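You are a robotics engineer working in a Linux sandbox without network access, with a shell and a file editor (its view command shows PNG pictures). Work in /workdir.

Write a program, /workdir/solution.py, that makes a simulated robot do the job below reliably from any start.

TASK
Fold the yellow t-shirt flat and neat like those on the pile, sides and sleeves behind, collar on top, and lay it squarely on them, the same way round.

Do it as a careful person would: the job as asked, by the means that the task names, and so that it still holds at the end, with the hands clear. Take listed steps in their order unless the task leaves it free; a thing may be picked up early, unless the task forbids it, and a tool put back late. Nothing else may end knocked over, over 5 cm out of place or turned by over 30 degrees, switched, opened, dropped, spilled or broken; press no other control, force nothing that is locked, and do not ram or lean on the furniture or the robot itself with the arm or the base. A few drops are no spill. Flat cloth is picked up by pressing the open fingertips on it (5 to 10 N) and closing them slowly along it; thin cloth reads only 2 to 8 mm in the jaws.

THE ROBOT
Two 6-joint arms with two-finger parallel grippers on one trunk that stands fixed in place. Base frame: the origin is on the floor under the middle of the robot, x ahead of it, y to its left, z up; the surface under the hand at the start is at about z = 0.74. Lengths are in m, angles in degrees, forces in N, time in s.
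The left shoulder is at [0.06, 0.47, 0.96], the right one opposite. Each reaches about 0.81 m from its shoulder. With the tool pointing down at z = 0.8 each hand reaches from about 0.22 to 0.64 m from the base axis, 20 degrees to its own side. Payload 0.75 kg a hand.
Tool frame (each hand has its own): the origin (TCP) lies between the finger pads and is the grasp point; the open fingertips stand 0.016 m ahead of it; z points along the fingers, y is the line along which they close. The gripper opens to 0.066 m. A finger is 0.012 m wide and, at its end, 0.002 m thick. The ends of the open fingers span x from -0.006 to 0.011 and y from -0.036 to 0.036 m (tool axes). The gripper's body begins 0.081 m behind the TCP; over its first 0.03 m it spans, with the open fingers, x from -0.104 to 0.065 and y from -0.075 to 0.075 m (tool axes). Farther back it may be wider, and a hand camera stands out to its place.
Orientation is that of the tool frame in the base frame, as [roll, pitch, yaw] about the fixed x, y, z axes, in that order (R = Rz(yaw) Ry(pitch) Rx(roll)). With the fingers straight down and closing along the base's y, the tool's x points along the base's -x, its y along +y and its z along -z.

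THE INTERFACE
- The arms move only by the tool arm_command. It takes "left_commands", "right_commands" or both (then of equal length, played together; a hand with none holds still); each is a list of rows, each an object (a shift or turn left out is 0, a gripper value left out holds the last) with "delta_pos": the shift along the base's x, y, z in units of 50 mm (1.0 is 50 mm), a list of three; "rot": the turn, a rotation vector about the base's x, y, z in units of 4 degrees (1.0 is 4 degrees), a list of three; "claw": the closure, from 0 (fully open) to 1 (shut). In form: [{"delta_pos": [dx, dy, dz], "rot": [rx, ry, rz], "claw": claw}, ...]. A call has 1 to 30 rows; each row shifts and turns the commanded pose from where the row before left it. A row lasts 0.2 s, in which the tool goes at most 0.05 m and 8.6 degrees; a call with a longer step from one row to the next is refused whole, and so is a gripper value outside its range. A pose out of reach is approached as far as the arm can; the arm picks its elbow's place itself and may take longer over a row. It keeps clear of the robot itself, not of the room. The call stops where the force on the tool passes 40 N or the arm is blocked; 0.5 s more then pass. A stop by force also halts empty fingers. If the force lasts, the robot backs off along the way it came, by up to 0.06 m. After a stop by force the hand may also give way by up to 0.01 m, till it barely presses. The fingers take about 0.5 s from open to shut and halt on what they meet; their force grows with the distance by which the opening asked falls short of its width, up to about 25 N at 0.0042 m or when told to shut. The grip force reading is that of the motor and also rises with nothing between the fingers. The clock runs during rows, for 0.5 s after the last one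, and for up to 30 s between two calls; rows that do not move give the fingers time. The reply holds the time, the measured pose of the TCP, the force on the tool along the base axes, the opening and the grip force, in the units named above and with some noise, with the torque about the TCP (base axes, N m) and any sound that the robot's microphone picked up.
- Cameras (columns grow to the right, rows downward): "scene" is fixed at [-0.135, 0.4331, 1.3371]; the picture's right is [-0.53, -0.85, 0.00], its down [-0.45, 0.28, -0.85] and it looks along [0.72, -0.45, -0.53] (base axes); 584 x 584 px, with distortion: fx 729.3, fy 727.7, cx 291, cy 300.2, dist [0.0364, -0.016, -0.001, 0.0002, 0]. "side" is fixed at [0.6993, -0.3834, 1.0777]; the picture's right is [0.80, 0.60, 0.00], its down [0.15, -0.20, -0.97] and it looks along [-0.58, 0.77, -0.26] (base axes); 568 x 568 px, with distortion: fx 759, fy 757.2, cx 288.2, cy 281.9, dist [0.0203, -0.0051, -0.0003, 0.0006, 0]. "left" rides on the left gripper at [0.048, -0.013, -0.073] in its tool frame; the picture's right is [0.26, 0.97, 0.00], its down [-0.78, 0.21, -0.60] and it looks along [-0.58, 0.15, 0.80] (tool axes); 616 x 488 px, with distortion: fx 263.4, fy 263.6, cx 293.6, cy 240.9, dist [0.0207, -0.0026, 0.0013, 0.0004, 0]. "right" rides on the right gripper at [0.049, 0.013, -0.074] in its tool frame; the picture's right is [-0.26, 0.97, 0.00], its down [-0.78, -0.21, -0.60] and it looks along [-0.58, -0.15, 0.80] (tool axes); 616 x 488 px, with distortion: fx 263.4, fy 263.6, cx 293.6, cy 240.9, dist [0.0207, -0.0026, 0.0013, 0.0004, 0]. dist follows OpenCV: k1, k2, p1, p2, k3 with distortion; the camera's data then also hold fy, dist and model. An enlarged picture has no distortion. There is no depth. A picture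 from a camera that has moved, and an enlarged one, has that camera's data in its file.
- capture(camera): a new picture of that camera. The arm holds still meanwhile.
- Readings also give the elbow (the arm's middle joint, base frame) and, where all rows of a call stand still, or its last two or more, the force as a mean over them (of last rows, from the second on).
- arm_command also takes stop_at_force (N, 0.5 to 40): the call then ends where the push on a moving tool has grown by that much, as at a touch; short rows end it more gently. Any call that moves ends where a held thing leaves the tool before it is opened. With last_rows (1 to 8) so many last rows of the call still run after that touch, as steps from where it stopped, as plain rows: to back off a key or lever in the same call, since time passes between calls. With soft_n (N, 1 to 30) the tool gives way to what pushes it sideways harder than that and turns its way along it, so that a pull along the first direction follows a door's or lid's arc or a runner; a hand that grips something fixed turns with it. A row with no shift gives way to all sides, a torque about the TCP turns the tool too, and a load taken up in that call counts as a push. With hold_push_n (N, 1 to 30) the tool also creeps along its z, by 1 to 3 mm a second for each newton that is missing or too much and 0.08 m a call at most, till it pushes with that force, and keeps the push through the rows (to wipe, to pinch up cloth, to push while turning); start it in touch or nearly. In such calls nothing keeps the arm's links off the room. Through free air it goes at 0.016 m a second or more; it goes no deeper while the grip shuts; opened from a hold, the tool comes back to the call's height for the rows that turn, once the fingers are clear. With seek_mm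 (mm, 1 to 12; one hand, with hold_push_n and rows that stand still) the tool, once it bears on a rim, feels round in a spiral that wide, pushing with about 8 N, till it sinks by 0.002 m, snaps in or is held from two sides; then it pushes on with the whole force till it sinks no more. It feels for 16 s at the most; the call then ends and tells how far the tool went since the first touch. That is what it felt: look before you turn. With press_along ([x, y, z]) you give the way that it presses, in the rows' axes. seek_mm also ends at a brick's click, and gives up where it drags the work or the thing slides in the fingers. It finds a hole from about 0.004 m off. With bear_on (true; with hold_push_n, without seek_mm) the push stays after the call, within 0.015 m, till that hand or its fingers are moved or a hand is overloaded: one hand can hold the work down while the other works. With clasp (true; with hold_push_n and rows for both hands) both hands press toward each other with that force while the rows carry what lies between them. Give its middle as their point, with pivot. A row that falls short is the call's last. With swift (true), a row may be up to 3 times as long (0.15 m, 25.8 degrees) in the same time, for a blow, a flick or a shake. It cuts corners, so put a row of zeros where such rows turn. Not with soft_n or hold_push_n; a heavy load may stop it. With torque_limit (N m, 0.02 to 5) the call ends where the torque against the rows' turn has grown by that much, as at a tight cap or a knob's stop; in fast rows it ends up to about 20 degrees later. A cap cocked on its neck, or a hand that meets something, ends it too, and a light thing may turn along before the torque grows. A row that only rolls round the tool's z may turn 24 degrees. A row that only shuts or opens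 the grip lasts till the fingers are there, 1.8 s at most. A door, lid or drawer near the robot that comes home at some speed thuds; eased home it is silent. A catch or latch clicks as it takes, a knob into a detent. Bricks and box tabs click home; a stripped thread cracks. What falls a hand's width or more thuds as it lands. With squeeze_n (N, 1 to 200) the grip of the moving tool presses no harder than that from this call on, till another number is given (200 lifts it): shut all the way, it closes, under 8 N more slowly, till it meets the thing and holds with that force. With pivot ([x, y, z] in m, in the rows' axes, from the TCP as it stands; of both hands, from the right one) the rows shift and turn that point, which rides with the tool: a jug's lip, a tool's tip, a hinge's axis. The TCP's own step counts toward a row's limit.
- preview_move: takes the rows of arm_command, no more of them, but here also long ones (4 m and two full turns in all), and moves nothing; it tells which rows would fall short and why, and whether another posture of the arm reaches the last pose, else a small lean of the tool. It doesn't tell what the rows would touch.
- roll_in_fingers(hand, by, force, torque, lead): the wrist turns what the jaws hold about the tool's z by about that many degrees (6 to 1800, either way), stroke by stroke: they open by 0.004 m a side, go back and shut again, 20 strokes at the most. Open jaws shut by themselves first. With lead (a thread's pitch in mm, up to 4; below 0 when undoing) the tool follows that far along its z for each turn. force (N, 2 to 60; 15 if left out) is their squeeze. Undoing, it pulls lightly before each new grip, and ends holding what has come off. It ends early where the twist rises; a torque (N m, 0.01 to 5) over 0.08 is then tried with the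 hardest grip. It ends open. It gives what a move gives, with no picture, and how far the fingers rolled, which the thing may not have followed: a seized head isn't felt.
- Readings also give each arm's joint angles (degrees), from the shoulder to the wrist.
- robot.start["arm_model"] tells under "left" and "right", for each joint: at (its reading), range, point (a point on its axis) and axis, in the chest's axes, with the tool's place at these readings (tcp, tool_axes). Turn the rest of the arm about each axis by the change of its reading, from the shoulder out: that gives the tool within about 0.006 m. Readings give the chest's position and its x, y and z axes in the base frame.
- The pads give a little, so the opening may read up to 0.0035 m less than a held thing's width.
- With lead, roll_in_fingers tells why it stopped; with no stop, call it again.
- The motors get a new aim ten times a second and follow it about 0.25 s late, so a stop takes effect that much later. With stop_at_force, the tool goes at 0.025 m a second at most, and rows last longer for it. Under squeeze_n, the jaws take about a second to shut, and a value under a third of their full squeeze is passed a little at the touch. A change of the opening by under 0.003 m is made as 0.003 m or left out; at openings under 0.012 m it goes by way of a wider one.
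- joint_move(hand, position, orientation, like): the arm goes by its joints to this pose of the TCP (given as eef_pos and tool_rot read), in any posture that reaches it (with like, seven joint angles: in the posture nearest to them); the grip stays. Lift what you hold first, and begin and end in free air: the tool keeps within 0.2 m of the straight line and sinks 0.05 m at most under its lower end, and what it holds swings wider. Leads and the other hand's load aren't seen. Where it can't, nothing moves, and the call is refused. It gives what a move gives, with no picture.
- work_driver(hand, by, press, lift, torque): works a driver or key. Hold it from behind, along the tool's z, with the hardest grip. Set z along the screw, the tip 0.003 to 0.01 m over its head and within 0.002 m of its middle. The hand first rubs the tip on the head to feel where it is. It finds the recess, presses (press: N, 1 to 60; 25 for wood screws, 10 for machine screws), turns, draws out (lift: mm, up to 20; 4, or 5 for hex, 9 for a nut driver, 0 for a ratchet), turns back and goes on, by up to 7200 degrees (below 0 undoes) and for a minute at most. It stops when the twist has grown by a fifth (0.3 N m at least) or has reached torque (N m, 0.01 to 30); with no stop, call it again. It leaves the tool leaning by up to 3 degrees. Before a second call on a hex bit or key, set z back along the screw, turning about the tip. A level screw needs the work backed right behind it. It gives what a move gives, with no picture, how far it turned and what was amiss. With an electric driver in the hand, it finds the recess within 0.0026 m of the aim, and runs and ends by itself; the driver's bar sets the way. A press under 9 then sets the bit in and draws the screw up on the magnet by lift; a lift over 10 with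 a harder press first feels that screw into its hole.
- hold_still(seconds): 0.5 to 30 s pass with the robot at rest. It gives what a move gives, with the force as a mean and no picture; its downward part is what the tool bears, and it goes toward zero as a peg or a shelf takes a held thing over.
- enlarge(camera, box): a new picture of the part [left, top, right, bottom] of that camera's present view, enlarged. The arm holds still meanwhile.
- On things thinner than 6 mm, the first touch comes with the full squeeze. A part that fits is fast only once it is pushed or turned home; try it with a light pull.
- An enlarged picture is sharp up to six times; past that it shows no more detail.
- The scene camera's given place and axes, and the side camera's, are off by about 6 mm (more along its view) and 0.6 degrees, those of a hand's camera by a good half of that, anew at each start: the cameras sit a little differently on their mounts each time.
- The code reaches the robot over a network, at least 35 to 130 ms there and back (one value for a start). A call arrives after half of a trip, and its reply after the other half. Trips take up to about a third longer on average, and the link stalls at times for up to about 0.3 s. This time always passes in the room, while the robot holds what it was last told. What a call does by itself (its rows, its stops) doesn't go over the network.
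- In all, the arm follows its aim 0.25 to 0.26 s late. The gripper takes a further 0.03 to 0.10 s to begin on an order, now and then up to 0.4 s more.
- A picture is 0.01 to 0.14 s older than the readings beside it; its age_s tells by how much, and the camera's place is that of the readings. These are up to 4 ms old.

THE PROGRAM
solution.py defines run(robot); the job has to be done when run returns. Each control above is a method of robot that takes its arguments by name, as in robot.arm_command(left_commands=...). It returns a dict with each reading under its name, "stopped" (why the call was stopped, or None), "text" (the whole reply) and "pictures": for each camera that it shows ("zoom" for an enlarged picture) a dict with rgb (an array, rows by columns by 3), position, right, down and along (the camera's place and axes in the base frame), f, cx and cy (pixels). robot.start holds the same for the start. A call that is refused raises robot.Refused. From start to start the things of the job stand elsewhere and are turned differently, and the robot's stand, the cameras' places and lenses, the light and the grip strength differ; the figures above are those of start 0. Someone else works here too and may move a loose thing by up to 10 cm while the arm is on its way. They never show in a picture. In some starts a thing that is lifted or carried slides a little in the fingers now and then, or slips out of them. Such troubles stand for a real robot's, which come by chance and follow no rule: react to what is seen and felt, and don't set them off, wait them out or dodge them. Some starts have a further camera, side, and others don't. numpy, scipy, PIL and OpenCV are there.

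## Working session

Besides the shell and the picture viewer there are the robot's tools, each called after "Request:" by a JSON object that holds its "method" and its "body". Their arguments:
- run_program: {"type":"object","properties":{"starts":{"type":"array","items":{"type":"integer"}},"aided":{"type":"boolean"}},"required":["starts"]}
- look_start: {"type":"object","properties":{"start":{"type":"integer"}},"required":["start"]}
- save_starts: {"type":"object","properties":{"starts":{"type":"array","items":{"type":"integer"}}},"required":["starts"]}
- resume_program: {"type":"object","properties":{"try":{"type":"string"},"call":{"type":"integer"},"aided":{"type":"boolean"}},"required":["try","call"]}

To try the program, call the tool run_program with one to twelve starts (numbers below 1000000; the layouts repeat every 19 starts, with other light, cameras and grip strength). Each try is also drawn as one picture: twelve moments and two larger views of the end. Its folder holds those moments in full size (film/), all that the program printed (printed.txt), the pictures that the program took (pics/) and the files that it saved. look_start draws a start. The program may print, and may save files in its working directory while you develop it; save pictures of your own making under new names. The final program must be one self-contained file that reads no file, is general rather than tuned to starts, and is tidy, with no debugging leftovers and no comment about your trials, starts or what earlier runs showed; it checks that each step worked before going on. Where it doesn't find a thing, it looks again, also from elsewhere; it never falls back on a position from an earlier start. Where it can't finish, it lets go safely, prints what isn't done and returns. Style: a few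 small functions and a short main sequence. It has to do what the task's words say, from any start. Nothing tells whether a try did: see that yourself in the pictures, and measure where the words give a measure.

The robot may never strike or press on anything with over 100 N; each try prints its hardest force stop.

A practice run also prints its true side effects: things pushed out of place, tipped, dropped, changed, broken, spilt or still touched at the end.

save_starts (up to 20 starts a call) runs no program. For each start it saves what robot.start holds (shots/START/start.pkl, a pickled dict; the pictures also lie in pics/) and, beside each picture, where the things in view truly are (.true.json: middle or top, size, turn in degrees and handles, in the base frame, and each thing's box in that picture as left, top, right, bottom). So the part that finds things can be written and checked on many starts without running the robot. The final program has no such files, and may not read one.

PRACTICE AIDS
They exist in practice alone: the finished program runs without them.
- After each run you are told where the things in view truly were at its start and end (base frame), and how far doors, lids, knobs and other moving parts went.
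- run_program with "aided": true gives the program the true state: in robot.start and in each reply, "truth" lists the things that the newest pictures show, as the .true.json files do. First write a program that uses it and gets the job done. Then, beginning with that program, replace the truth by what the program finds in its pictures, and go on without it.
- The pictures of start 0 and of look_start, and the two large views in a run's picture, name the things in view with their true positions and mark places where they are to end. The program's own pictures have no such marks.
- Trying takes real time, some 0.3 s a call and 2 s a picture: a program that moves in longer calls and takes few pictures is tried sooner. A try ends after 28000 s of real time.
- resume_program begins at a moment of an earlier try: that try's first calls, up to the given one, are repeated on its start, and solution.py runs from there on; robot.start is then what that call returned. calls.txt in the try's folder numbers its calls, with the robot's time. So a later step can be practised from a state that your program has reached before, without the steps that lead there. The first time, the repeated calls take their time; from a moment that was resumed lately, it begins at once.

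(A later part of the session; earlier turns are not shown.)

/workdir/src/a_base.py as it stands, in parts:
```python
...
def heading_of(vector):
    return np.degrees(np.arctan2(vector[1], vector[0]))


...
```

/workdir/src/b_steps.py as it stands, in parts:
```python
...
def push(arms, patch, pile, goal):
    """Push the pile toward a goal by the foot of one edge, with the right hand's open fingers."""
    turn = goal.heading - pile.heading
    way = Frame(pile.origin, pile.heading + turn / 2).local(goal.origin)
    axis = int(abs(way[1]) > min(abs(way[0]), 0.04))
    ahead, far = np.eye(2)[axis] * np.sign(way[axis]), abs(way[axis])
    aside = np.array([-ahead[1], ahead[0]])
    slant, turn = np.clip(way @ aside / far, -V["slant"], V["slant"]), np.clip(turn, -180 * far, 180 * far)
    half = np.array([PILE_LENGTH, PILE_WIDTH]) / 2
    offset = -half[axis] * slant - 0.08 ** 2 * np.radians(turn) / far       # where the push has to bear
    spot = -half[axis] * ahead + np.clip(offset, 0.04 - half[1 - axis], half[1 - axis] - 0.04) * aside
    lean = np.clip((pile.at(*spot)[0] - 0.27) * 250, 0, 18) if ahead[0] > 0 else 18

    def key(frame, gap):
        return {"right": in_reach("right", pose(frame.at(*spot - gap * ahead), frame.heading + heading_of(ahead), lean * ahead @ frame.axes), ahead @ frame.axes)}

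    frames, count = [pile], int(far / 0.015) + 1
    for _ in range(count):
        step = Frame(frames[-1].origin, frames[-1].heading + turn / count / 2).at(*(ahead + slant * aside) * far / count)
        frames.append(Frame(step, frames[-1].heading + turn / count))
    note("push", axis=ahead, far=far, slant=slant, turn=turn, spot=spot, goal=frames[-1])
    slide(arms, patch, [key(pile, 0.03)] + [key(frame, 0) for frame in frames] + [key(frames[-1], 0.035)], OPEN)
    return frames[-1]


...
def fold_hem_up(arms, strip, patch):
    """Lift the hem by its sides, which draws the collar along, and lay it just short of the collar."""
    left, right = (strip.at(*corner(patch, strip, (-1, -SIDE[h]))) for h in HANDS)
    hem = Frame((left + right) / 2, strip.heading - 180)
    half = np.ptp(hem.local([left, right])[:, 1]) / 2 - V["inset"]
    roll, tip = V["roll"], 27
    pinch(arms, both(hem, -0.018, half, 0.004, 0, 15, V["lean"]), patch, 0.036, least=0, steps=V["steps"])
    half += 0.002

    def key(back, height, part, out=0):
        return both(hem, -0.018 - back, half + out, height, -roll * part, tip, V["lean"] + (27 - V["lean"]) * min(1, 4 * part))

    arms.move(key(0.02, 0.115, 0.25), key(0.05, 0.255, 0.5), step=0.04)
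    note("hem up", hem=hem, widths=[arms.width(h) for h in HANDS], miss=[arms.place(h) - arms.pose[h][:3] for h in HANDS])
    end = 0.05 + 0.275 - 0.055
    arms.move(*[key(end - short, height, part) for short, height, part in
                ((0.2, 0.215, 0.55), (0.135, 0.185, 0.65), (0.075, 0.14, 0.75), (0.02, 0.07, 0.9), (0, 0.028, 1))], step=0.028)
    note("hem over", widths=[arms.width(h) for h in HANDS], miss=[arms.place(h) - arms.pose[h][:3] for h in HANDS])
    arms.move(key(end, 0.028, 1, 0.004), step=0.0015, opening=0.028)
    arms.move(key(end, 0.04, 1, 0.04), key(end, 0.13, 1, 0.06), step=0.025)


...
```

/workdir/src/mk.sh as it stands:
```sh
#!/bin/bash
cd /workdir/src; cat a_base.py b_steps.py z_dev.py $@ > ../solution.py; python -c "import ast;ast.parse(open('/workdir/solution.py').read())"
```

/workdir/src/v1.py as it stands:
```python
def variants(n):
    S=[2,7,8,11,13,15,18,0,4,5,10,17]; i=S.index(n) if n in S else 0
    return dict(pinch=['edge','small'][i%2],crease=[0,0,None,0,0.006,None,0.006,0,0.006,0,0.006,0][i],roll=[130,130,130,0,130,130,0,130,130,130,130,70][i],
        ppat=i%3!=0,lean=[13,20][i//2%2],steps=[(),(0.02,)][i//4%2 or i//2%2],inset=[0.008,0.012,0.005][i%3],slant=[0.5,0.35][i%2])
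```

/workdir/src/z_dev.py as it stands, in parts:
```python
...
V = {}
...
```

```bash
cd /workdir/src; python - <<'E'
s=open('b_steps.py').read()
s=s.replace('''    roll, tip = V["roll"], 27
''','''    roll = V["roll"]
''').replace('''height, -roll * part, tip, V["lean"]''','''height, -roll * part, min(25, 45 * (1 - part)), V["lean"]''')
open('b_steps.py','w').write(s)
E
./mk.sh v1.py; cd ../dev; (for n in 2 7 8 11 13 15; do echo == $n; SING=1 python fake.py $n | head -12; done > /tmp/f1.txt 2>&1 &) ; sleep 100; cat /tmp/f1.txt
```

```text
== 2
left [  21.  -17.   45.  -43.   26. -129.] [ 71.  63. 124.  48. 112. 155.] t 213
right [ -46.  -18.   45.  -36.   27. -152.] [ 70.  65. 150.  65. 112. 149.] t 213
== 7
left [  21.  -17.   45.  -44.   26. -128.] [ 71.  63. 123.  47. 112. 155.] t 217
right [  -8.  -18.   45.  -16.   28. -130.] [ 70.  65. 150.  66. 112. 150.] t 217
== 8
left [  21.  -17.   45.  -44.   26. -130.] [ 71.  62. 124.  48. 112. 155.] t 202
right [ -13.  -18.   45.  -30.   25. -146.] [ 70.  65. 150.  65. 112. 150.] t 202
== 11
left [ 16. -18.  45. -42.  26. -80.] [ 71.  63. 123.  48. 112. 155.] t 204
right [  -2.  -17.   45.  -20.   30. -127.] [ 70.  65. 150.  65. 112. 154.] t 204
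== 13
left [  21.  -17.   45.  -44.   26. -128.] [ 71.  63. 124.  47. 112. 155.] t 221
right [ -27.  -18.   45.  -19.   30. -127.] [ 70.  65. 150.  65. 112. 152.] t 221
== 15
   IK push right [ 0.509 -0.196  0.875] [ 30.  45.  56.   4.  86. 179.] 0.0
   IK push right [ 0.516 -0.196  0.865] [ 29.  47.  54.   4.  85. 185.] 0.0
   IK push right [ 0.523 -0.196  0.856] [ 29.  49.  52.   4.  85. 192.] 0.0
   IK push right [ 0.53  -0.196  0.846] [ 29.  51.  50.   4.  85. 198.] 0.0
   IK push right [ 0.537 -0.196  0.837] [ 28.  53.  47.   4.  85. 205.] 0.0
   IK push right [ 0.537 -0.196  0.837] [ 28.  53.  47.   4.  85. 205.] 0.0
   IK push right [ 0.537 -0.196  0.799] [ 28.  57.  47.   4.  82. 205.] 0.0
   IK push right [ 0.538 -0.196  0.761] [ 28.  62.  46.   4.  80. 205.] 0.0
   IK push right [ 0.538 -0.196  0.761] [ 28.  62.  46.   4.  80. 205.] 0.0
   IK push right [ 0.538 -0.196  0.761] [ 28.  62.  46.   4.  80. 205.] 0.0
   IK push right [ 0.538 -0.196  0.761] [ 28.  62.  46.   4.  80. 205.] 0.0
   IK push right [ 0.538 -0.196  0.761] [ 28.  62.  46.   4.  80. 205.] 0.0
```

```bash
cd /workdir/src; python - <<'E'
s=open('b_steps.py').read()
s=s.replace('''frame.heading + heading_of(ahead), lean''','''frame.heading + 90 * ahead[1], lean''')
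open('b_steps.py','w').write(s)
E
./mk.sh v1.py; cd ../dev; (for n in 15 18 0 4; do echo == $n; SING=1 python fake.py $n | head -8; grep push /tmp/fk/log.txt; done > /tmp/f1.txt 2>&1 ) ; cat /tmp/f1.txt
```

```text
== 15
   SING push right [ 0.291 -0.498  0.799] [ -7.  -1. 155.   0.  13.   0.]
   SING push right [ 0.291 -0.498  0.761] [ -7.  10. 156.   0.   1.  -0.]
   SING push right [ 0.291 -0.498  0.761] [ -7.  10. 156.   0.   1.  -0.]
   SING push right [ 0.291 -0.498  0.761] [ -7.  10. 156.   0.   1.  -0.]
   SING push right [ 0.291 -0.498  0.761] [ -7.  10. 156.   0.   1.  -0.]
   SING push right [ 0.291 -0.498  0.761] [ -7.  10. 156.   0.   1.  -0.]
   SING push right [ 0.321 -0.502  0.761] [ -7.  12. 150.  -1.   4.   1.]
   SING push right [ 0.335 -0.503  0.761] [ -7.  14. 147.  -1.   6.   1.]
#111 t124 push: axis=[0.0,1.0] far=0.3171 slant=0.35 turn=9.9981 spot=[0.0366,-0.0945] goal=(0.395 -0.191 3.0)
#123 t141 push: axis=[-1.0,-0.0] far=0.0352 slant=-0.1053 turn=-0.0087 spot=[0.1145,-0.0121] goal=(0.355 -0.189 3.0)
#173 t197 push: axis=[-0.0,-1.0] far=0.3166 slant=0.35 turn=-9.996 spot=[-0.0295,0.0945] goal=(0.447 -0.509 -7.0)
#185 t217 push: axis=[1.0,0.0] far=0.0556 slant=0.0669 turn=0.0881 spot=[-0.1145,-0.0078] goal=(0.495 -0.511 -7.0)
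== 18
left [ 21. -17.  45. -45.  26. -80.] [ 68.  63. 124.  47. 112. 155.] t 207
right [ -14.  -13.   45.  -18.   30. -125.] [ 70.  64. 145.  61. 112. 152.] t 207
#120 t128 push: axis=[0.0,1.0] far=0.2147 slant=0.5 turn=3.0944 spot=[0.0489,-0.0945] goal=(0.381 -0.188 3.0)
#170 t189 push: axis=[-0.0,-1.0] far=0.2146 slant=0.5 turn=-2.9637 spot=[-0.0457,0.0945] goal=(0.485 -0.400 -0.1)
== 0
   SING push right [ 0.272 -0.403  0.761] [ 20.  10. 154. -20.   9.  40.]
   SING push right [ 0.272 -0.403  0.761] [ 20.  10. 154. -20.   9.  40.]
   SING push right [ 0.272 -0.403  0.761] [ 20.  10. 154. -20.   9.  40.]
   SING push right [ 0.272 -0.403  0.761] [ 20.  10. 154. -20.   9.  40.]
   SING push right [ 0.272 -0.403  0.761] [ 20.  10. 154. -20.   9.  40.]
   SING push right [ 0.302 -0.403  0.761] [ 18.  12. 148. -13.  12.  31.]
   SING push right [ 0.317 -0.403  0.761] [ 16.  14. 145. -11.  13.  27.]
left [  21.  -17.   45.  -43.   26. -128.] [ 71.  63. 123.  47. 112. 155.] t 244
#123 t141 push: axis=[0.0,1.0] far=0.2145 slant=0.35 turn=3.0967 spot=[0.0347,-0.0945] goal=(0.413 -0.187 3.0)
#135 t157 push: axis=[-1.0,-0.0] far=0.0531 slant=-0.0254 turn=0.0513 spot=[0.1145,-0.0028] goal=(0.355 -0.188 3.0)
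#185 t214 push: axis=[-0.0,-1.0] far=0.2145 slant=0.35 turn=-3.0416 spot=[-0.0315,0.0945] goal=(0.427 -0.401 -0.1)
#197 t232 push: axis=[1.0,0.0] far=0.0749 slant=0.0176 turn=0.3022 spot=[-0.1145,-0.0025] goal=(0.494 -0.399 -0.1)
== 4
left [  21.  -17.   45.  -45.   26. -130.] [ 68.  63. 124.  48. 112. 155.] t 218
right [ -14.  -13.   45.  -18.   30. -125.] [ 70.  65. 145.  61. 112. 152.] t 218
#122 t140 push: axis=[0.0,1.0] far=0.2147 slant=0.5 turn=3.0859 spot=[0.0489,-0.0945] goal=(0.381 -0.188 3.0)
#172 t200 push: axis=[-0.0,-1.0] far=0.2144 slant=0.5 turn=-3.038 spot=[-0.0457,0.0945] goal=(0.486 -0.400 -0.1)
```

```bash
cd /workdir/src; sed -i 's/(pile.at(\*spot)\[0\] - 0.27) \* 250/(pile.at(*spot)[0] - 0.32) * 200/' b_steps.py; ./mk.sh v1.py; cd ../dev; (for n in 15 5 10 17; do echo == $n; SING=1 python fake.py $n | head -4; grep push /tmp/fk/log.txt; done > /tmp/f1.txt 2>&1 ) ; cat /tmp/f1.txt
```

```text
== 15
left [  21.  -17.   45.  -42.   26. -129.] [ 71.  62. 123.  47. 112. 155.] t 229
right [ -28.  -18.   45.  -22.   21. -127.] [ 70.  65. 150.  65. 112. 153.] t 229
#111 t124 push: axis=[0.0,1.0] far=0.3171 slant=0.35 turn=9.9981 spot=[0.0366,-0.0945] goal=(0.395 -0.191 3.0)
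#123 t141 push: axis=[-1.0,-0.0] far=0.0352 slant=-0.1053 turn=-0.0087 spot=[0.1145,-0.0121] goal=(0.355 -0.189 3.0)
#173 t197 push: axis=[-0.0,-1.0] far=0.3166 slant=0.35 turn=-9.996 spot=[-0.0295,0.0945] goal=(0.447 -0.509 -7.0)
#185 t217 push: axis=[1.0,0.0] far=0.0556 slant=0.0669 turn=0.0881 spot=[-0.1145,-0.0078] goal=(0.495 -0.511 -7.0)
== 5
left [  21.  -17.   45.  -42.   26. -129.] [ 71.  63. 123.  47. 112. 155.] t 234
right [ -15.  -18.   45.  -19.   20. -127.] [ 70.  65. 150.  65. 112. 153.] t 234
#119 t130 push: axis=[0.0,1.0] far=0.2147 slant=0.35 turn=3.0578 spot=[0.0347,-0.0945] goal=(0.413 -0.187 3.0)
#131 t146 push: axis=[-1.0,-0.0] far=0.0537 slant=-0.0301 turn=-0.0574 spot=[0.1145,-0.0036] goal=(0.355 -0.189 3.0)
#181 t203 push: axis=[-0.0,-1.0] far=0.2145 slant=0.35 turn=-3.0792 spot=[-0.0315,0.0945] goal=(0.428 -0.402 -0.1)
#193 t221 push: axis=[1.0,0.0] far=0.0743 slant=0.0273 turn=0.0112 spot=[-0.1145,-0.0031] goal=(0.494 -0.400 -0.1)
== 10
left [  21.  -17.   45.  -43.   26. -128.] [ 71.  64. 124.  47. 112. 155.] t 218
right [ -25.  -18.   45.  -20.   27. -142.] [ 70.  65. 150.  66. 112. 148.] t 218
#123 t140 push: axis=[0.0,1.0] far=0.2083 slant=-0.2079 turn=-0.9663 spot=[-0.0202,-0.0945] goal=(0.355 -0.188 3.0)
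#173 t200 push: axis=[-0.0,-1.0] far=0.2086 slant=-0.1696 turn=0.9676 spot=[0.0155,0.0945] goal=(0.324 -0.399 4.0)
== 17
left [ 21. -17.  45. -42.  26. -80.] [ 71.  63. 123.  48. 112. 155.] t 243
right [ -12.  -18.   45.  -23.   18. -127.] [ 70.  65. 150.  65. 112. 154.] t 243
#123 t140 push: axis=[0.0,1.0] far=0.2254 slant=0.35 turn=-10.9648 spot=[0.0276,-0.0945] goal=(0.385 -0.185 3.0)
#135 t157 push: axis=[-1.0,-0.0] far=0.0249 slant=0.1016 turn=0.0333 spot=[0.1145,0.0118] goal=(0.355 -0.189 3.0)
#185 t213 push: axis=[-0.0,-1.0] far=0.2261 slant=0.35 turn=10.8982 spot=[-0.0385,0.0945] goal=(0.459 -0.401 14.0)
#197 t231 push: axis=[1.0,0.0] far=0.0458 slant=-0.087 turn=0.0569 spot=[-0.1145,0.0098] goal=(0.496 -0.396 14.0)
```

Request:
{"method": "run_program", "body": {"starts": [2,7,8,11,13,15,18,0,4,5,10,17], "aided": true}}

```text
start 2: the program ran to its end; ended at 175 s after 145 calls; force stops 1, the hardest at 40 N; side effects: vt pile was pushed out of place; picture: runs/026_start2/film.png
truly, at the start (base frame, m): yellow t-shirt middle [0.457, -0.081, 0.742], its own corners (two of the hem, then the upper outer ends) [[0.254, 0.119, 0.742], [0.203, -0.21, 0.742], [0.532, -0.348, 0.743], [0.609, 0.151, 0.743]], the middle of its top edge [0.658, -0.112, 0.742], 100% lying open; folded red t-shirt middle [0.335, -0.563, 0.771], turned -84.0 degrees; folded teal t-shirt middle [0.335, -0.556, 0.75], turned -86.0 degrees
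truly, at the end (base frame, m): yellow t-shirt middle [0.421, 0.015, 0.752], its own corners (two of the hem, then the upper outer ends) [[0.341, 0.094, 0.749], [0.326, -0.092, 0.755], [0.39, 0.053, 0.756], [0.386, -0.045, 0.746]], the middle of its top edge [0.309, 0.02, 0.742], 31% lying open; folded teal t-shirt middle [0.33, -0.273, 0.75], turned -87.0 degrees; folded red t-shirt middle [0.327, -0.272, 0.771], turned -85.0 degrees
EXC Interrupted('stopped in row 24 (right hand): the force on the tool passed its limit at 40 N (the rea

start 7: the program ran to its end; ended at 248 s after 202 calls; force stops 0; side effects: vt pile was pushed out of place; picture: runs/026_start7/film.png
truly, at the start (base frame, m): yellow t-shirt middle [0.467, 0.076, 0.742], its own corners (two of the hem, then the upper outer ends) [[0.277, 0.289, 0.742], [0.205, -0.036, 0.742], [0.524, -0.196, 0.743], [0.634, 0.297, 0.743]], the middle of its top edge [0.665, 0.031, 0.742], 100% lying open; folded red t-shirt middle [0.358, -0.32, 0.771], turned -85.0 degrees; folded teal t-shirt middle [0.358, -0.315, 0.75], turned -88.0 degrees
truly, at the end (base frame, m): yellow t-shirt middle [0.377, -0.113, 0.781], its own corners (two of the hem, then the upper outer ends) [[0.363, -0.023, 0.749], [0.403, -0.104, 0.751], [0.547, -0.081, 0.744], [0.416, -0.139, 0.795]], the middle of its top edge [0.451, -0.056, 0.755], 27% lying open; folded red t-shirt middle [0.344, -0.204, 0.771], turned -84.0 degrees; folded teal t-shirt middle [0.344, -0.203, 0.75], turned -85.0 degrees
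EXC Interrupted('a pose was out of reach')

start 8: the program ran to its end; ended at 224 s after 193 calls; force stops 0; side effects: vt pile was pushed out of place; picture: runs/026_start8/film.png
truly, at the start (base frame, m): yellow t-shirt middle [0.465, 0.096, 0.742], its own corners (two of the hem, then the upper outer ends) [[0.242, 0.273, 0.742], [0.226, -0.059, 0.742], [0.567, -0.162, 0.743], [0.592, 0.342, 0.743]], the middle of its top edge [0.668, 0.086, 0.742], 100% lying open; folded red t-shirt middle [0.384, -0.378, 0.771], turned -58.0 degrees; folded teal t-shirt middle [0.379, -0.379, 0.75], turned -61.0 degrees
truly, at the end (base frame, m): yellow t-shirt middle [0.412, -0.126, 0.776], its own corners (two of the hem, then the upper outer ends) [[0.382, -0.037, 0.742], [0.463, -0.168, 0.753], [0.461, -0.104, 0.751], [0.476, -0.125, 0.784]], the middle of its top edge [0.498, -0.068, 0.753], 31% lying open; folded red t-shirt middle [0.357, -0.217, 0.771], turned -86.0 degrees; folded teal t-shirt middle [0.356, -0.216, 0.75], turned -87.0 degrees
EXC Interrupted('the shirt has been moved')

start 11: the program ran to its end; ended at 179 s after 157 calls; force stops 0; side effects: vt pile was pushed out of place; picture: runs/026_start11/film.png
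truly, at the start (base frame, m): yellow t-shirt middle [0.497, 0.162, 0.742], its own corners (two of the hem, then the upper outer ends) [[0.273, 0.337, 0.742], [0.259, 0.005, 0.742], [0.602, -0.095, 0.743], [0.622, 0.409, 0.743]], the middle of its top edge [0.7, 0.153, 0.742], 100% lying open; folded red t-shirt middle [0.43, -0.306, 0.771], turned -72.0 degrees; folded teal t-shirt middle [0.428, -0.3, 0.75], turned -75.0 degrees
truly, at the end (base frame, m): yellow t-shirt middle [0.395, 0.029, 0.753], its own corners (two of the hem, then the upper outer ends) [[0.347, 0.072, 0.793], [0.305, -0.022, 0.783], [0.38, 0.082, 0.753], [0.366, -0.03, 0.748]], the middle of its top edge [0.284, 0.027, 0.742], 28% lying open; folded red t-shirt middle [0.378, -0.197, 0.771], turned -87.0 degrees; folded teal t-shirt middle [0.378, -0.196, 0.75], turned -87.0 degrees
EXC Failed("the red t-shirt isn't in full view")

start 13: the program ran to its end; ended at 131 s after 109 calls; force stops 1, the hardest at 40 N; side effects: vt shirt is still touched; picture: runs/026_start13/film.png
truly, at the start (base frame, m): yellow t-shirt middle [0.442, -0.027, 0.742], its own corners (two of the hem, then the upper outer ends) [[0.217, 0.148, 0.742], [0.204, -0.185, 0.742], [0.547, -0.284, 0.743], [0.567, 0.22, 0.743]], the middle of its top edge [0.645, -0.035, 0.742], 100% lying open; folded red t-shirt middle [0.425, -0.459, 0.771], turned -99.0 degrees; folded teal t-shirt middle [0.423, -0.46, 0.75], turned -102.0 degrees
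truly, at the end (base frame, m): yellow t-shirt middle [0.404, 0.02, 0.746], its own corners (two of the hem, then the upper outer ends) [[0.632, 0.025, 0.748], [0.623, -0.029, 0.756], [0.292, 0.069, 0.756], [0.28, -0.033, 0.745]], the middle of its top edge [0.206, 0.034, 0.742], 53% lying open; folded teal t-shirt middle [0.423, -0.46, 0.75], turned -102.0 degrees; folded red t-shirt middle [0.425, -0.459, 0.771], turned -99.0 degrees
EXC Interrupted('stopped in row 2 (right hand): the force on the tool passed its limit at 40 N (the read

start 15: the program ran to its end; ended at 114 s after 98 calls; force stops 1, the hardest at 40 N; side effects: vt shirt is still touched; picture: runs/026_start15/film.png
truly, at the start (base frame, m): yellow t-shirt middle [0.47, -0.056, 0.742], its own corners (two of the hem, then the upper outer ends) [[0.194, 0.017, 0.742], [0.313, -0.294, 0.742], [0.667, -0.251, 0.743], [0.486, 0.221, 0.743]], the middle of its top edge [0.659, 0.017, 0.742], 100% lying open; folded red t-shirt middle [0.5, -0.512, 0.771], turned -97.0 degrees; folded teal t-shirt middle [0.498, -0.514, 0.75], turned -99.0 degrees
truly, at the end (base frame, m): yellow t-shirt middle [0.409, 0.009, 0.747], its own corners (two of the hem, then the upper outer ends) [[0.636, 0.013, 0.748], [0.632, -0.046, 0.759], [0.311, 0.065, 0.758], [0.292, -0.052, 0.75]], the middle of its top edge [0.209, 0.024, 0.742], 51% lying open; folded teal t-shirt middle [0.498, -0.514, 0.75], turned -99.0 degrees
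EXC Interrupted('stopped in row 2 (left hand): the force on the tool passed its limit at 40 N (the readi

start 18: the program ran to its end; ended at 133 s after 107 calls; force stops 1, the hardest at 40 N; side effects: none; picture: runs/026_start18/film.png
truly, at the start (base frame, m): yellow t-shirt middle [0.468, 0.099, 0.742], its own corners (two of the hem, then the upper outer ends) [[0.227, 0.251, 0.742], [0.248, -0.081, 0.742], [0.598, -0.145, 0.743], [0.566, 0.358, 0.743]], the middle of its top edge [0.671, 0.112, 0.742], 100% lying open
truly, at the end (base frame, m): yellow t-shirt middle [0.403, 0.017, 0.746], its own corners (two of the hem, then the upper outer ends) [[0.628, 0.041, 0.758], [0.625, -0.02, 0.752], [0.298, 0.071, 0.756], [0.297, -0.042, 0.751]], the middle of its top edge [0.205, 0.019, 0.742], 51% lying open; folded teal t-shirt middle [0.561, -0.345, 0.75], turned -117.0 degrees; folded red t-shirt middle [0.563, -0.354, 0.771], turned -114.0 degrees
EXC Interrupted('stopped in row 1 (left hand): the force on the tool passed its limit at 40 N (the readi

start 0: the program ran to its end; ended at 71 s after 60 calls; force stops 0; side effects: vt shirt is still touched; picture: runs/026_start0/film.png
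truly, at the start (base frame, m): yellow t-shirt middle [0.449, 0.121, 0.742], its own corners (two of the hem, then the upper outer ends) [[0.229, 0.302, 0.742], [0.207, -0.03, 0.742], [0.547, -0.139, 0.743], [0.58, 0.365, 0.743]], the middle of its top edge [0.652, 0.107, 0.742], 100% lying open
truly, at the end (base frame, m): yellow t-shirt middle [0.491, 0.073, 0.744], its own corners (two of the hem, then the upper outer ends) [[0.495, -0.161, 0.748], [0.349, -0.123, 0.741], [0.316, 0.209, 0.741], [0.465, 0.194, 0.748]], the middle of its top edge [0.554, 0.264, 0.742], 74% lying open; folded teal t-shirt middle [0.515, -0.365, 0.75], turned -95.0 degrees; folded red t-shirt middle [0.517, -0.366, 0.771], turned -92.0 degrees
EXC Interrupted('the fingers missed the cloth')

start 4: the program ran to its end; ended at 250 s after 219 calls; force stops 0; side effects: vt pile was pushed out of place; picture: runs/026_start4/film.png
truly, at the start (base frame, m): yellow t-shirt middle [0.452, 0.077, 0.742], its own corners (two of the hem, then the upper outer ends) [[0.234, 0.26, 0.742], [0.209, -0.072, 0.742], [0.548, -0.184, 0.743], [0.585, 0.32, 0.743]], the middle of its top edge [0.654, 0.061, 0.742], 100% lying open
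truly, at the end (base frame, m): yellow t-shirt middle [0.38, -0.137, 0.779], its own corners (two of the hem, then the upper outer ends) [[0.368, -0.041, 0.742], [0.412, -0.123, 0.742], [0.469, -0.106, 0.741], [0.407, -0.167, 0.801]], the middle of its top edge [0.425, -0.1, 0.75], 27% lying open; folded red t-shirt middle [0.359, -0.238, 0.771], turned -84.0 degrees; folded teal t-shirt middle [0.365, -0.234, 0.75], turned -84.0 degrees
EXC Interrupted('the shirt has been moved')

start 5: the program ran to its end; ended at 263 s after 218 calls; force stops 1, the hardest at 40 N; side effects: vt pile was pushed out of place; vt pile was pushed out of place; vt pile is still touched; vt pile does not stay where it was left; picture: runs/026_start5/film.png
truly, at the start (base frame, m): yellow t-shirt middle [0.461, -0.064, 0.742], its own corners (two of the hem, then the upper outer ends) [[0.253, 0.131, 0.742], [0.21, -0.199, 0.742], [0.542, -0.329, 0.743], [0.607, 0.171, 0.743]], the middle of its top edge [0.662, -0.09, 0.742], 100% lying open
truly, at the end (base frame, m): yellow t-shirt middle [0.39, -0.266, 0.798], its own corners (two of the hem, then the upper outer ends) [[0.392, -0.206, 0.785], [0.385, -0.31, 0.762], [0.415, -0.246, 0.816], [0.515, -0.216, 0.741]], the middle of its top edge [0.475, -0.279, 0.784], 27% lying open; folded red t-shirt middle [0.358, -0.217, 0.773], turned -83.0 degrees; folded teal t-shirt middle [0.371, -0.261, 0.752], turned -82.0 degrees
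EXC Interrupted('stopped in row 2 (right hand): the force on the tool passed its limit at 40 N (the read

start 10: the program ran to its end; ended at 185 s after 147 calls; force stops 1, the hardest at 40 N; side effects: vt pile was pushed out of place; picture: runs/026_start10/film.png
truly, at the start (base frame, m): yellow t-shirt middle [0.424, 0.115, 0.742], its own corners (two of the hem, then the upper outer ends) [[0.181, 0.265, 0.742], [0.205, -0.067, 0.742], [0.557, -0.128, 0.743], [0.521, 0.375, 0.743]], the middle of its top edge [0.627, 0.13, 0.742], 100% lying open; folded red t-shirt middle [0.33, -0.399, 0.771], turned -86.0 degrees; folded teal t-shirt middle [0.331, -0.394, 0.75], turned -89.0 degrees
truly, at the end (base frame, m): yellow t-shirt middle [0.435, 0.033, 0.753], its own corners (two of the hem, then the upper outer ends) [[0.348, 0.066, 0.75], [0.422, -0.085, 0.742], [0.394, 0.076, 0.756], [0.403, -0.048, 0.748]], the middle of its top edge [0.308, 0.011, 0.742], 30% lying open; folded teal t-shirt middle [0.327, -0.266, 0.75], turned -87.0 degrees; folded red t-shirt middle [0.325, -0.266, 0.771], turned -86.0 degrees
EXC Interrupted('stopped in row 13 (right hand): the force on the tool passed its limit at 40 N (the rea

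start 17: the program ran to its end; ended at 262 s after 220 calls; force stops 0; side effects: vt pile was pushed out of place; picture: runs/026_start17/film.png
truly, at the start (base frame, m): yellow t-shirt middle [0.469, 0.026, 0.742], its own corners (two of the hem, then the upper outer ends) [[0.316, 0.268, 0.742], [0.192, -0.041, 0.742], [0.48, -0.25, 0.743], [0.67, 0.217, 0.743]], the middle of its top edge [0.657, -0.05, 0.742], 100% lying open; folded red t-shirt middle [0.502, -0.394, 0.771], turned -76.0 degrees; folded teal t-shirt middle [0.501, -0.385, 0.75], turned -79.0 degrees
truly, at the end (base frame, m): yellow t-shirt middle [0.402, -0.131, 0.787], its own corners (two of the hem, then the upper outer ends) [[0.43, -0.096, 0.752], [0.488, -0.146, 0.743], [0.504, -0.102, 0.741], [0.431, -0.13, 0.797]], the middle of its top edge [0.46, -0.11, 0.765], 26% lying open; folded red t-shirt middle [0.37, -0.209, 0.771], turned -86.0 degrees; folded teal t-shirt middle [0.375, -0.207, 0.75], turned -86.0 degrees
EXC Interrupted('the shirt has been moved')
```

```bash
cd /workdir; cat dev/maps.py dev/show.py; for s in 7 8 4; do echo == $s; grep -v ERR runs/026_start$s/log.txt | cut -c1-230 | tail -32; done
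```

```text
# usage: maps.py run pattern[,pattern] size [starts] [T]
import sys,glob,cv2,numpy as np,os
runs=sorted(glob.glob('/workdir/runs/'+sys.argv[1]+'_*'),key=lambda p:int(p.split('start')[1])); size=int(sys.argv[3])
if len(sys.argv)>4 and sys.argv[4]!='-': runs=[r for r in runs if r.split('start')[1] in sys.argv[4].split(',')]
R=[]
for r in runs:
    ims=[]
    for pat in sys.argv[2].split(','):
        pat,_,i=pat.partition(':'); fs=sorted(glob.glob(r+'/*'+pat+'*.*g'))
        if i: fs=fs[int(i):][:1]
        for f in fs or [None]:
            im=cv2.resize(cv2.imread(f),(size,size),interpolation=cv2.INTER_AREA) if f else np.zeros((size,size,3),np.uint8)
            cv2.putText(im,r.split('start')[1]+' '+(os.path.basename(f)[4:-4] if f else ''),(3,12),0,0.42,(0,255,0),1); ims.append(im)
    R.append(ims)
n=max(map(len,R)); R=[r+[r[0]*0]*(n-len(r)) for r in R]
if n==1 and len(R)>4:
    c=4; F=[r[0] for r in R]; F+=[F[0]*0]*(-len(F)%c); M=np.vstack([np.hstack(F[i:i+c]) for i in range(0,len(F),c)])
elif len(R)>n: M=np.hstack([np.vstack(r) for r in R])
else: M=np.vstack([np.hstack(r) for r in R])
cv2.imwrite('/workdir/pics/m.png',M); print(M.shape)
import cv2,glob,numpy as np,sys
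size=int(sys.argv[1]); c=int(sys.argv[2]); fs=[f for p in sys.argv[3:] for f in sorted(glob.glob('/workdir/runs/'+p))]
I=[]
for f in fs:
    im=cv2.resize(cv2.imread(f),(size,size),interpolation=cv2.INTER_AREA); cv2.putText(im,f.split('start')[1][:-4].replace('/map_',' ').replace('/cam_',' '),(3,12),0,0.42,(0,255,0),1); I.append(im)
I+=[I[0]*0]*(-len(I)%c)
cv2.imwrite('/workdir/pics/m.png',np.vstack([np.hstack(I[i:i+c]) for i in range(0,len(I),c)]))
== 7
   PILE [([0.344, -0.204], 6.0), ([0.344, -0.203], 5.0)]
#201 t242 push: axis=[-0.0,-1.0] far=0.1956 slant=0.213 turn=35.21 spot=[-0.0402,0.0945] goal=(0.340 -0.317 -3.4)
   NOTE right hand out of reach, approached as far as the arm can: row 22 (row 22: joint 6 at its end (1 is at the shoulder); short by 0.009 m and 4.0 degrees)
Traceback (most recent call last):
  File "solution.py", line 734, in run
    try: (dev_run if 'dev_run' in globals() else _run)(robot)
         ~~~~~~~~~~~~~~~~~~~~~~~~~~~~~~~~~~~~~~~~~~~~~^^^^^^^
  File "solution.py", line 660, in run
    move_pile(arms, home, pile, *yellow, 0.02)
    ~~~~~~~~~^^^^^^^^^^^^^^^^^^^^^^^^^^^^^^^^^
  File "solution.py", line 604, in move_pile
    near = push(arms, patch, pile, goal)
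  File "solution.py", line 480, in push
    slide(arms, patch, [key(pile, 0.03)] + [key(frame, 0) for frame in frames] + [key(frames[-1], 0.035)], OPEN)
    ~~~~~^^^^^^^^^^^^^^^^^^^^^^^^^^^^^^^^^^^^^^^^^^^^^^^^^^^^^^^^^^^^^^^^^^^^^^^^^^^^^^^^^^^^^^^^^^^^^^^^^^^^^^^
  File "solution.py", line 441, in slide
    approach(arms, keys[0], patch, opening, 3)
    ~~~~~~~~^^^^^^^^^^^^^^^^^^^^^^^^^^^^^^^^^^
  File "solution.py", line 414, in approach
    if patch.moved(arms, look(arms, raised(key, 0.08))):
                         ~~~~^^^^^^^^^^^^^^^^^^^^^^^^^
  File "solution.py", line 373, in look
    arms.move(key, key, opening=OPEN)
    ~~~~~~~~~^^^^^^^^^^^^^^^^^^^^^^^^
  File "solution.py", line 157, in move
    self.send({h: r[i:i + 30] for h, r in rows.items()}, **options)
    ~~~~~~~~~^^^^^^^^^^^^^^^^^^^^^^^^^^^^^^^^^^^^^^^^^^^^^^^^^^^^^^
  File "solution.py", line 136, in send
    raise Interrupted(self.now["stopped"] or "a pose was out of reach")
<run_path>.Interrupted: a pose was out of reach

wall 1679
== 8
   TRUE [[0.507,-0.053,0.828],[0.464,-0.172,0.75]] gap 0.149 sl [[0.465,-0.102,0.754],[0.494,-0.143,0.777]] neck [0.512,-0.079,0.758] top 0.995
#168 t194 pile mid: miss=[[0.0012,0.0049,-0.0084],[0.0016,0.0015,0.0055]]
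   TRUE [[0.408,-0.044,0.742],[0.464,-0.173,0.751]] gap 0.141 sl [[0.462,-0.103,0.747],[0.492,-0.139,0.766]] neck [0.505,-0.069,0.749] top 0.831
#171 t195 on pile: widths=[0.0022,0.0] miss=[[0.0054,-0.0007,0.0039],[0.0014,0.0002,0.0028]]
   TRUE [[0.383,-0.037,0.742],[0.463,-0.168,0.752]] gap 0.154 sl [[0.461,-0.104,0.751],[0.476,-0.125,0.786]] neck [0.498,-0.069,0.753] top 0.818
#182 t206 result: shirt=(0.406 -0.135 -16.4) length=0.2119 width=0.1795
   TRUE [[0.383,-0.037,0.742],[0.463,-0.168,0.752]] gap 0.154 sl [[0.461,-0.104,0.751],[0.477,-0.126,0.784]] neck [0.498,-0.069,0.753] top 0.818
   PILE [([0.357, -0.216], 3.0), ([0.356, -0.216], 3.0)]
#191 t219 result: shirt=(0.403 -0.135 -16.1) length=0.2168 width=0.1783
   TRUE [[0.382,-0.037,0.742],[0.463,-0.168,0.753]] gap 0.154 sl [[0.461,-0.104,0.751],[0.476,-0.125,0.784]] neck [0.498,-0.068,0.753] top 0.818
   PILE [([0.357, -0.217], 4.0), ([0.356, -0.216], 3.0)]
#191 t219 push: axis=[-0.0,-1.0] far=0.2429 slant=-0.2179 turn=43.7156 spot=[0.0005,0.0945] goal=(0.376 -0.376 27.6)
Traceback (most recent call last):
  File "solution.py", line 734, in run
    try: (dev_run if 'dev_run' in globals() else _run)(robot)
         ~~~~~~~~~~~~~~~~~~~~~~~~~~~~~~~~~~~~~~~~~~~~~^^^^^^^
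  File "solution.py", line 660, in run
    move_pile(arms, home, pile, *yellow, 0.02)
    ~~~~~~~~~^^^^^^^^^^^^^^^^^^^^^^^^^^^^^^^^^
  File "solution.py", line 604, in move_pile
    near = push(arms, patch, pile, goal)
  File "solution.py", line 480, in push
    slide(arms, patch, [key(pile, 0.03)] + [key(frame, 0) for frame in frames] + [key(frames[-1], 0.035)], OPEN)
    ~~~~~^^^^^^^^^^^^^^^^^^^^^^^^^^^^^^^^^^^^^^^^^^^^^^^^^^^^^^^^^^^^^^^^^^^^^^^^^^^^^^^^^^^^^^^^^^^^^^^^^^^^^^^
  File "solution.py", line 441, in slide
    approach(arms, keys[0], patch, opening, 3)
    ~~~~~~~~^^^^^^^^^^^^^^^^^^^^^^^^^^^^^^^^^^
  File "solution.py", line 415, in approach
    raise Interrupted("the shirt has been moved")
<run_path>.Interrupted: the shirt has been moved

wall 1526
== 4
   TRUE [[0.51,-0.068,0.815],[0.412,-0.123,0.742]] gap 0.134 sl [[0.47,-0.104,0.741],[0.452,-0.167,0.803]] neck [0.466,-0.108,0.776] top 1.008
#194 t220 pile mid: miss=[[-0.0004,0.0021,-0.015],[-0.0034,-0.001,0.0026]]
   TRUE [[0.385,-0.046,0.742],[0.412,-0.123,0.742]] gap 0.082 sl [[0.47,-0.104,0.741],[0.432,-0.172,0.803]] neck [0.439,-0.107,0.753] top 0.834
#197 t221 on pile: widths=[0.002,0.0] miss=[[-0.0004,0.0014,-0.0087],[-0.0002,0.0005,0.0022]]
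   TRUE [[0.368,-0.041,0.742],[0.412,-0.123,0.742]] gap 0.093 sl [[0.469,-0.106,0.741],[0.405,-0.167,0.802]] neck [0.425,-0.1,0.75] top 0.816
#208 t232 result: shirt=(0.374 -0.149 -16.8) length=0.2221 width=0.1481
   TRUE [[0.368,-0.041,0.742],[0.412,-0.123,0.742]] gap 0.093 sl [[0.469,-0.106,0.741],[0.407,-0.167,0.801]] neck [0.425,-0.1,0.75] top 0.816
   PILE [([0.359, -0.238], 6.0), ([0.365, -0.234], 6.0)]
#217 t245 result: shirt=(0.373 -0.148 -17.3) length=0.2255 width=0.1481
   TRUE [[0.368,-0.041,0.742],[0.412,-0.123,0.742]] gap 0.093 sl [[0.469,-0.106,0.741],[0.407,-0.167,0.801]] neck [0.425,-0.1,0.75] top 0.816
   PILE [([0.359, -0.238], 6.0), ([0.365, -0.234], 6.0)]
#217 t245 push: axis=[-0.0,-1.0] far=0.2076 slant=0.5 turn=37.3695 spot=[-0.0674,0.0945] goal=(0.479 -0.350 20.0)
Traceback (most recent call last):
  File "solution.py", line 734, in run
    try: (dev_run if 'dev_run' in globals() else _run)(robot)
         ~~~~~~~~~~~~~~~~~~~~~~~~~~~~~~~~~~~~~~~~~~~~~^^^^^^^
  File "solution.py", line 660, in run
    move_pile(arms, home, pile, *yellow, 0.02)
    ~~~~~~~~~^^^^^^^^^^^^^^^^^^^^^^^^^^^^^^^^^
  File "solution.py", line 604, in move_pile
    near = push(arms, patch, pile, goal)
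  File "solution.py", line 480, in push
    slide(arms, patch, [key(pile, 0.03)] + [key(frame, 0) for frame in frames] + [key(frames[-1], 0.035)], OPEN)
    ~~~~~^^^^^^^^^^^^^^^^^^^^^^^^^^^^^^^^^^^^^^^^^^^^^^^^^^^^^^^^^^^^^^^^^^^^^^^^^^^^^^^^^^^^^^^^^^^^^^^^^^^^^^^
  File "solution.py", line 441, in slide
    approach(arms, keys[0], patch, opening, 3)
    ~~~~~~~~^^^^^^^^^^^^^^^^^^^^^^^^^^^^^^^^^^
  File "solution.py", line 415, in approach
    raise Interrupted("the shirt has been moved")
<run_path>.Interrupted: the shirt has been moved

wall 1535
```

```bash
cd /workdir; for s in 2 7 8 11 13 15 18 0 4 5 10 17; do echo == $s; head -1 runs/026_start$s/log.txt | tr -d "'" | cut -c1-130; grep -E '^#.*(pinch|hem up|hem over|parcel|on pile|above)|NOTE' runs/026_start$s/log.txt | tail -n +2| cut -c1-150; done; python dev/maps.py 026 'strip:-1,parcel.png:0' 250
```

```text
== 2
V {pinch: edge, crease: 0, roll: 130, ppat: False, lean: 13, steps: (), inset: 0.008, slant: 0.5}
#64 t72 pinch: widths=[0.002,0.0022] miss=[[0.0021,-0.0023,-0.0029],[0.0034,0.0006,-0.0036]]
#115 t140 pinch: widths=[0.003,0.006] miss=[[0.0024,-0.0005,0.0004],[0.0007,0.001,0.0019]]
#116 t143 hem up: hem=(0.644 0.015 -1.8) widths=[0.003,0.0033] miss=[[-0.0072,-0.005,-0.0282],[-0.0076,0.0065,-0.0305]]
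#119 t147 hem over: widths=[0.003,0.0033] miss=[[-0.0045,-0.0013,0.0023],[-0.0042,0.0041,-0.0008]]
#132 t157 parcel: shirt=(0.413 0.020 -2.4) length=0.2094 width=0.2198
   NOTE stops so far: 1, the hardest at 40 N
   NOTE stopped in row 24 (right hand): the force on the tool passed its limit at 40 N (the readings are from after the stop); the commanded pose is n
== 7
V {pinch: small, crease: 0, roll: 130, ppat: True, lean: 13, steps: (), inset: 0.012, slant: 0.35}
#62 t72 pinch: widths=[0.0019,0.0019] miss=[[0.001,-0.0002,-0.002],[0.0019,0.0016,-0.0009]]
#111 t138 pinch: widths=[0.0029,0.0021] miss=[[0.0004,0.0007,0.0051],[0.0018,0.0007,0.0038]]
#112 t140 hem up: hem=(0.631 0.001 -4.6) widths=[0.0029,0.0019] miss=[[-0.0034,0.001,-0.0283],[-0.0033,0.0013,-0.0323]]
#115 t144 hem over: widths=[0.0029,0.0019] miss=[[-0.0009,0.0038,0.0009],[0.0002,-0.0033,-0.0009]]
#128 t155 parcel: shirt=(0.409 0.033 -3.1) length=0.216 width=0.2173
#160 t193 parcel: shirt=(0.420 0.051 10.4) length=0.2156 width=0.2063
#168 t203 pinch: widths=[0.0026,0.0] miss=[[0.0015,-0.0016,-0.0019],[-0.0011,0.0003,-0.0001]]
#169 t206 parcel up: widths=[0.0026,0.0] miss=[[-0.0018,0.0033,-0.0198],[0.0006,-0.0028,-0.0203]]
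#175 t211 above pile: widths=[0.0024,0.0] miss=[[0.0013,0.0011,-0.0065],[-0.0005,0.0004,0.0]]
#181 t216 on pile: widths=[0.0022,0.0] miss=[[0.0031,0.0009,-0.0003],[0.001,0.0005,0.0047]]
   NOTE right hand out of reach, approached as far as the arm can: row 22 (row 22: joint 6 at its end (1 is at the shoulder); short by 0.009 m and 4.0
== 8
V {pinch: edge, crease: None, roll: 130, ppat: True, lean: 20, steps: (0.02,), inset: 0.005, slant: 0.5}
#61 t66 pinch: widths=[0.0022,0.0022] miss=[[0.0014,0.0003,-0.0014],[0.0045,-0.0004,0.0002]]
#99 t118 pinch: widths=[0.0027,0.004] miss=[[-0.0017,-0.0016,0.0086],[0.0026,0.0011,0.0024]]
#100 t121 hem up: hem=(0.648 0.007 -2.8) widths=[0.0025,0.0037] miss=[[-0.005,-0.0036,-0.0304],[-0.0009,0.0057,-0.0303]]
#103 t124 hem over: widths=[0.0025,0.0034] miss=[[-0.002,0.0019,-0.0011],[0.0015,0.0006,-0.0002]]
#116 t134 parcel: shirt=(0.418 0.016 -0.3) length=0.2334 width=0.2007
#151 t175 parcel: shirt=(0.433 0.016 7.4) length=0.2354 width=0.2041
#159 t184 pinch: widths=[0.0025,0.0] miss=[[0.0011,-0.0019,-0.0024],[0.0014,0.0019,-0.0048]]
#160 t187 parcel up: widths=[0.0024,0.0] miss=[[-0.0003,0.0013,-0.0205],[0.004,0.0015,-0.0192]]
#165 t191 above pile: widths=[0.0024,0.0] miss=[[0.0001,-0.0001,-0.0053],[-0.0,-0.0,-0.0016]]
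#171 t195 on pile: widths=[0.0022,0.0] miss=[[0.0054,-0.0007,0.0039],[0.0014,0.0002,0.0028]]
== 11
V {pinch: small, crease: 0, roll: 0, ppat: False, lean: 20, steps: (0.02,), inset: 0.008, slant: 0.35}
#59 t66 pinch: widths=[0.002,0.0023] miss=[[0.002,-0.0002,0.0005],[0.0024,0.0007,0.0017]]
#109 t135 pinch: widths=[0.0039,0.0026] miss=[[0.0027,-0.0,0.0001],[-0.0028,-0.0035,0.0092]]
#110 t137 hem up: hem=(0.633 0.032 0.3) widths=[0.0028,0.0023] miss=[[0.0027,0.0009,-0.0251],[-0.0005,-0.0042,-0.0325]]
#113 t141 hem over: widths=[0.0028,0.0019] miss=[[0.0024,0.0035,0.0015],[-0.0,-0.004,-0.0027]]
#126 t149 parcel: shirt=(0.385 0.031 -2.6) length=0.2042 width=0.1979
== 13
V {pinch: edge, crease: 0.006, roll: 130, ppat: True, lean: 13, steps: (0.02,), inset: 0.012, slant: 0.5}
#63 t72 pinch: widths=[0.002,0.002] miss=[[0.0016,0.0009,-0.0041],[0.0016,-0.0004,-0.0014]]
   NOTE stops so far: 1, the hardest at 40 N
   NOTE stopped in row 2 (right hand): the force on the tool passed its limit at 40 N (the readings are from after the stop); the commanded pose is no
== 15
V {pinch: small, crease: None, roll: 130, ppat: True, lean: 13, steps: (0.02,), inset: 0.005, slant: 0.35}
#64 t71 pinch: widths=[0.0039,0.0027] miss=[[0.0003,-0.0002,-0.0015],[0.0039,0.0012,-0.0037]]
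   NOTE stops so far: 1, the hardest at 40 N
   NOTE stopped in row 2 (left hand): the force on the tool passed its limit at 40 N (the readings are from after the stop); the commanded pose is now
== 18
V {pinch: edge, crease: 0.006, roll: 0, ppat: False, lean: 20, steps: (0.02,), inset: 0.008, slant: 0.5}
#61 t71 pinch: widths=[0.0019,0.0019] miss=[[0.0003,-0.0006,0.0001],[0.0035,0.0017,-0.0006]]
   NOTE stops so far: 1, the hardest at 40 N
   NOTE stopped in row 1 (left hand): the force on the tool passed its limit at 40 N (the readings are from after the stop); the commanded pose is now
== 0
V {pinch: small, crease: 0, roll: 130, ppat: True, lean: 20, steps: (0.02,), inset: 0.012, slant: 0.35}
#60 t71 pinch: widths=[0.0,0.0022] miss=[[-0.0008,-0.0006,0.0003],[0.0006,0.0001,0.0006]]
== 4
V {pinch: edge, crease: 0.006, roll: 130, ppat: True, lean: 13, steps: (), inset: 0.005, slant: 0.5}
#63 t68 pinch: widths=[0.002,0.0022] miss=[[0.0006,-0.0013,-0.0041],[0.0037,0.0014,-0.0017]]
#112 t131 pinch: widths=[0.0037,0.0022] miss=[[0.0016,-0.0024,0.0015],[0.0031,0.003,-0.0011]]
#113 t134 hem up: hem=(0.628 0.003 -2.3) widths=[0.0035,0.002] miss=[[-0.0029,-0.0033,-0.0284],[-0.0035,0.0002,-0.0274]]
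#116 t138 hem over: widths=[0.0035,0.0022] miss=[[-0.0003,-0.0001,-0.0005],[-0.0024,-0.0036,-0.0009]]
#129 t147 parcel: shirt=(0.403 0.014 -1.5) length=0.209 width=0.2422
#176 t199 parcel: shirt=(0.408 0.016 1.0) length=0.2086 width=0.2422
#184 t209 pinch: widths=[0.002,0.0] miss=[[-0.0001,0.0009,-0.0007],[0.0027,-0.0016,-0.0]]
#185 t212 parcel up: widths=[0.002,0.0] miss=[[-0.0014,-0.0015,-0.02],[-0.002,-0.0015,-0.0182]]
#191 t216 above pile: widths=[0.002,0.0] miss=[[-0.0006,-0.002,-0.0078],[0.0001,0.0003,-0.0013]]
#197 t221 on pile: widths=[0.002,0.0] miss=[[-0.0004,0.0014,-0.0087],[-0.0002,0.0005,0.0022]]
== 5
V {pinch: small, crease: 0, roll: 130, ppat: False, lean: 13, steps: (), inset: 0.008, slant: 0.35}
#63 t73 pinch: widths=[0.0021,0.0019] miss=[[0.0022,-0.0016,-0.0014],[0.0026,0.0017,-0.0017]]
#113 t145 pinch: widths=[0.0023,0.0068] miss=[[0.0011,-0.0033,-0.0015],[0.0007,0.001,0.0028]]
#114 t147 hem up: hem=(0.631 0.029 0.2) widths=[0.0021,0.0027] miss=[[-0.0038,0.0042,-0.0301],[-0.0022,0.0042,-0.0306]]
#117 t151 hem over: widths=[0.0021,0.0025] miss=[[-0.0002,0.0068,-0.0005],[-0.0013,0.0015,-0.0018]]
#130 t162 parcel: shirt=(0.401 0.024 -0.3) length=0.2111 width=0.2308
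#175 t210 parcel: shirt=(0.401 0.025 -0.5) length=0.2112 width=0.2309
#183 t220 pinch: widths=[0.0,0.0049] miss=[[0.0033,0.0011,-0.0033],[0.0024,0.0022,0.0052]]
#184 t223 parcel up: widths=[0.0,0.0042] miss=[[-0.0002,0.0042,-0.0167],[-0.003,0.0023,-0.0193]]
#189 t227 above pile: widths=[0.0,0.0042] miss=[[0.001,-0.0004,-0.0046],[-0.0022,0.0005,-0.0023]]
#195 t232 on pile: widths=[0.0,0.0042] miss=[[0.0016,-0.0011,0.0051],[0.0008,0.0013,0.0014]]
   NOTE stops so far: 1, the hardest at 40 N
   NOTE stopped in row 2 (right hand): the force on the tool passed its limit at 40 N (the readings are from after the stop); the commanded pose is no
== 10
V {pinch: edge, crease: 0.006, roll: 130, ppat: True, lean: 20, steps: (0.02,), inset: 0.012, slant: 0.5}
#62 t68 pinch: widths=[0.002,0.0022] miss=[[0.0027,-0.0013,-0.001],[0.0015,-0.0002,0.0003]]
#113 t142 pinch: widths=[0.0025,0.0039] miss=[[-0.0016,-0.0015,0.0022],[0.0014,-0.0005,0.0082]]
#114 t145 hem up: hem=(0.640 0.001 -3.0) widths=[0.0025,0.0036] miss=[[-0.0025,0.0014,-0.03],[-0.0048,-0.0007,-0.0294]]
#117 t148 hem over: widths=[0.0025,0.0036] miss=[[-0.0007,0.0027,-0.0004],[-0.0026,-0.0019,0.0001]]
#130 t159 parcel: shirt=(0.412 0.014 -0.2) length=0.2263 width=0.2072
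   NOTE stops so far: 1, the hardest at 40 N
   NOTE stopped in row 13 (right hand): the force on the tool passed its limit at 40 N (the readings are from after the stop); the commanded pose is n
== 17
V {pinch: small, crease: 0, roll: 70, ppat: True, lean: 20, steps: (0.02,), inset: 0.005, slant: 0.35}
#64 t76 pinch: widths=[0.0019,0.0024] miss=[[0.0021,-0.0025,-0.0017],[0.0009,0.0014,-0.0013]]
#115 t143 pinch: widths=[0.0022,0.0019] miss=[[-0.0001,0.0005,-0.0002],[0.0019,0.0017,0.001]]
#116 t145 hem up: hem=(0.632 0.015 -0.5) widths=[0.0019,0.0019] miss=[[0.0013,0.0,-0.0294],[-0.0006,-0.0024,-0.0284]]
#119 t148 hem over: widths=[0.0019,0.0019] miss=[[0.0017,0.0009,0.0025],[0.0011,-0.0002,-0.0016]]
#132 t157 parcel: shirt=(0.398 0.021 3.5) length=0.2094 width=0.1904
#177 t210 parcel: shirt=(0.406 0.028 9.9) length=0.2093 width=0.1877
#185 t220 pinch: widths=[0.0038,0.0] miss=[[0.0021,-0.0016,-0.001],[0.0051,-0.0,-0.0019]]
#186 t223 parcel up: widths=[0.0036,0.0] miss=[[-0.0008,0.0056,-0.0193],[0.0098,-0.0046,-0.0204]]
#192 t228 above pile: widths=[0.0034,0.0] miss=[[-0.0003,-0.0032,-0.0043],[-0.0003,0.001,-0.0047]]
#198 t233 on pile: widths=[0.0029,0.0] miss=[[0.0027,-0.0016,0.0032],[-0.0011,0.0002,0.0016]]
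(500, 3000, 3)
```

```bash
cd /workdir; python dev/show.py 330 6 '026_start2/map*strip*' '026_start2/map*parcel*' '026_start7/map*parcel*'  '026_start8/map*parcel*' '026_start11/map*parcel*' '026_start4/map*parcel*' '026_start5/map*parcel*' '026_start10/map*parcel*' '026_start17/map*parcel*'
```

```text
(no output)
```

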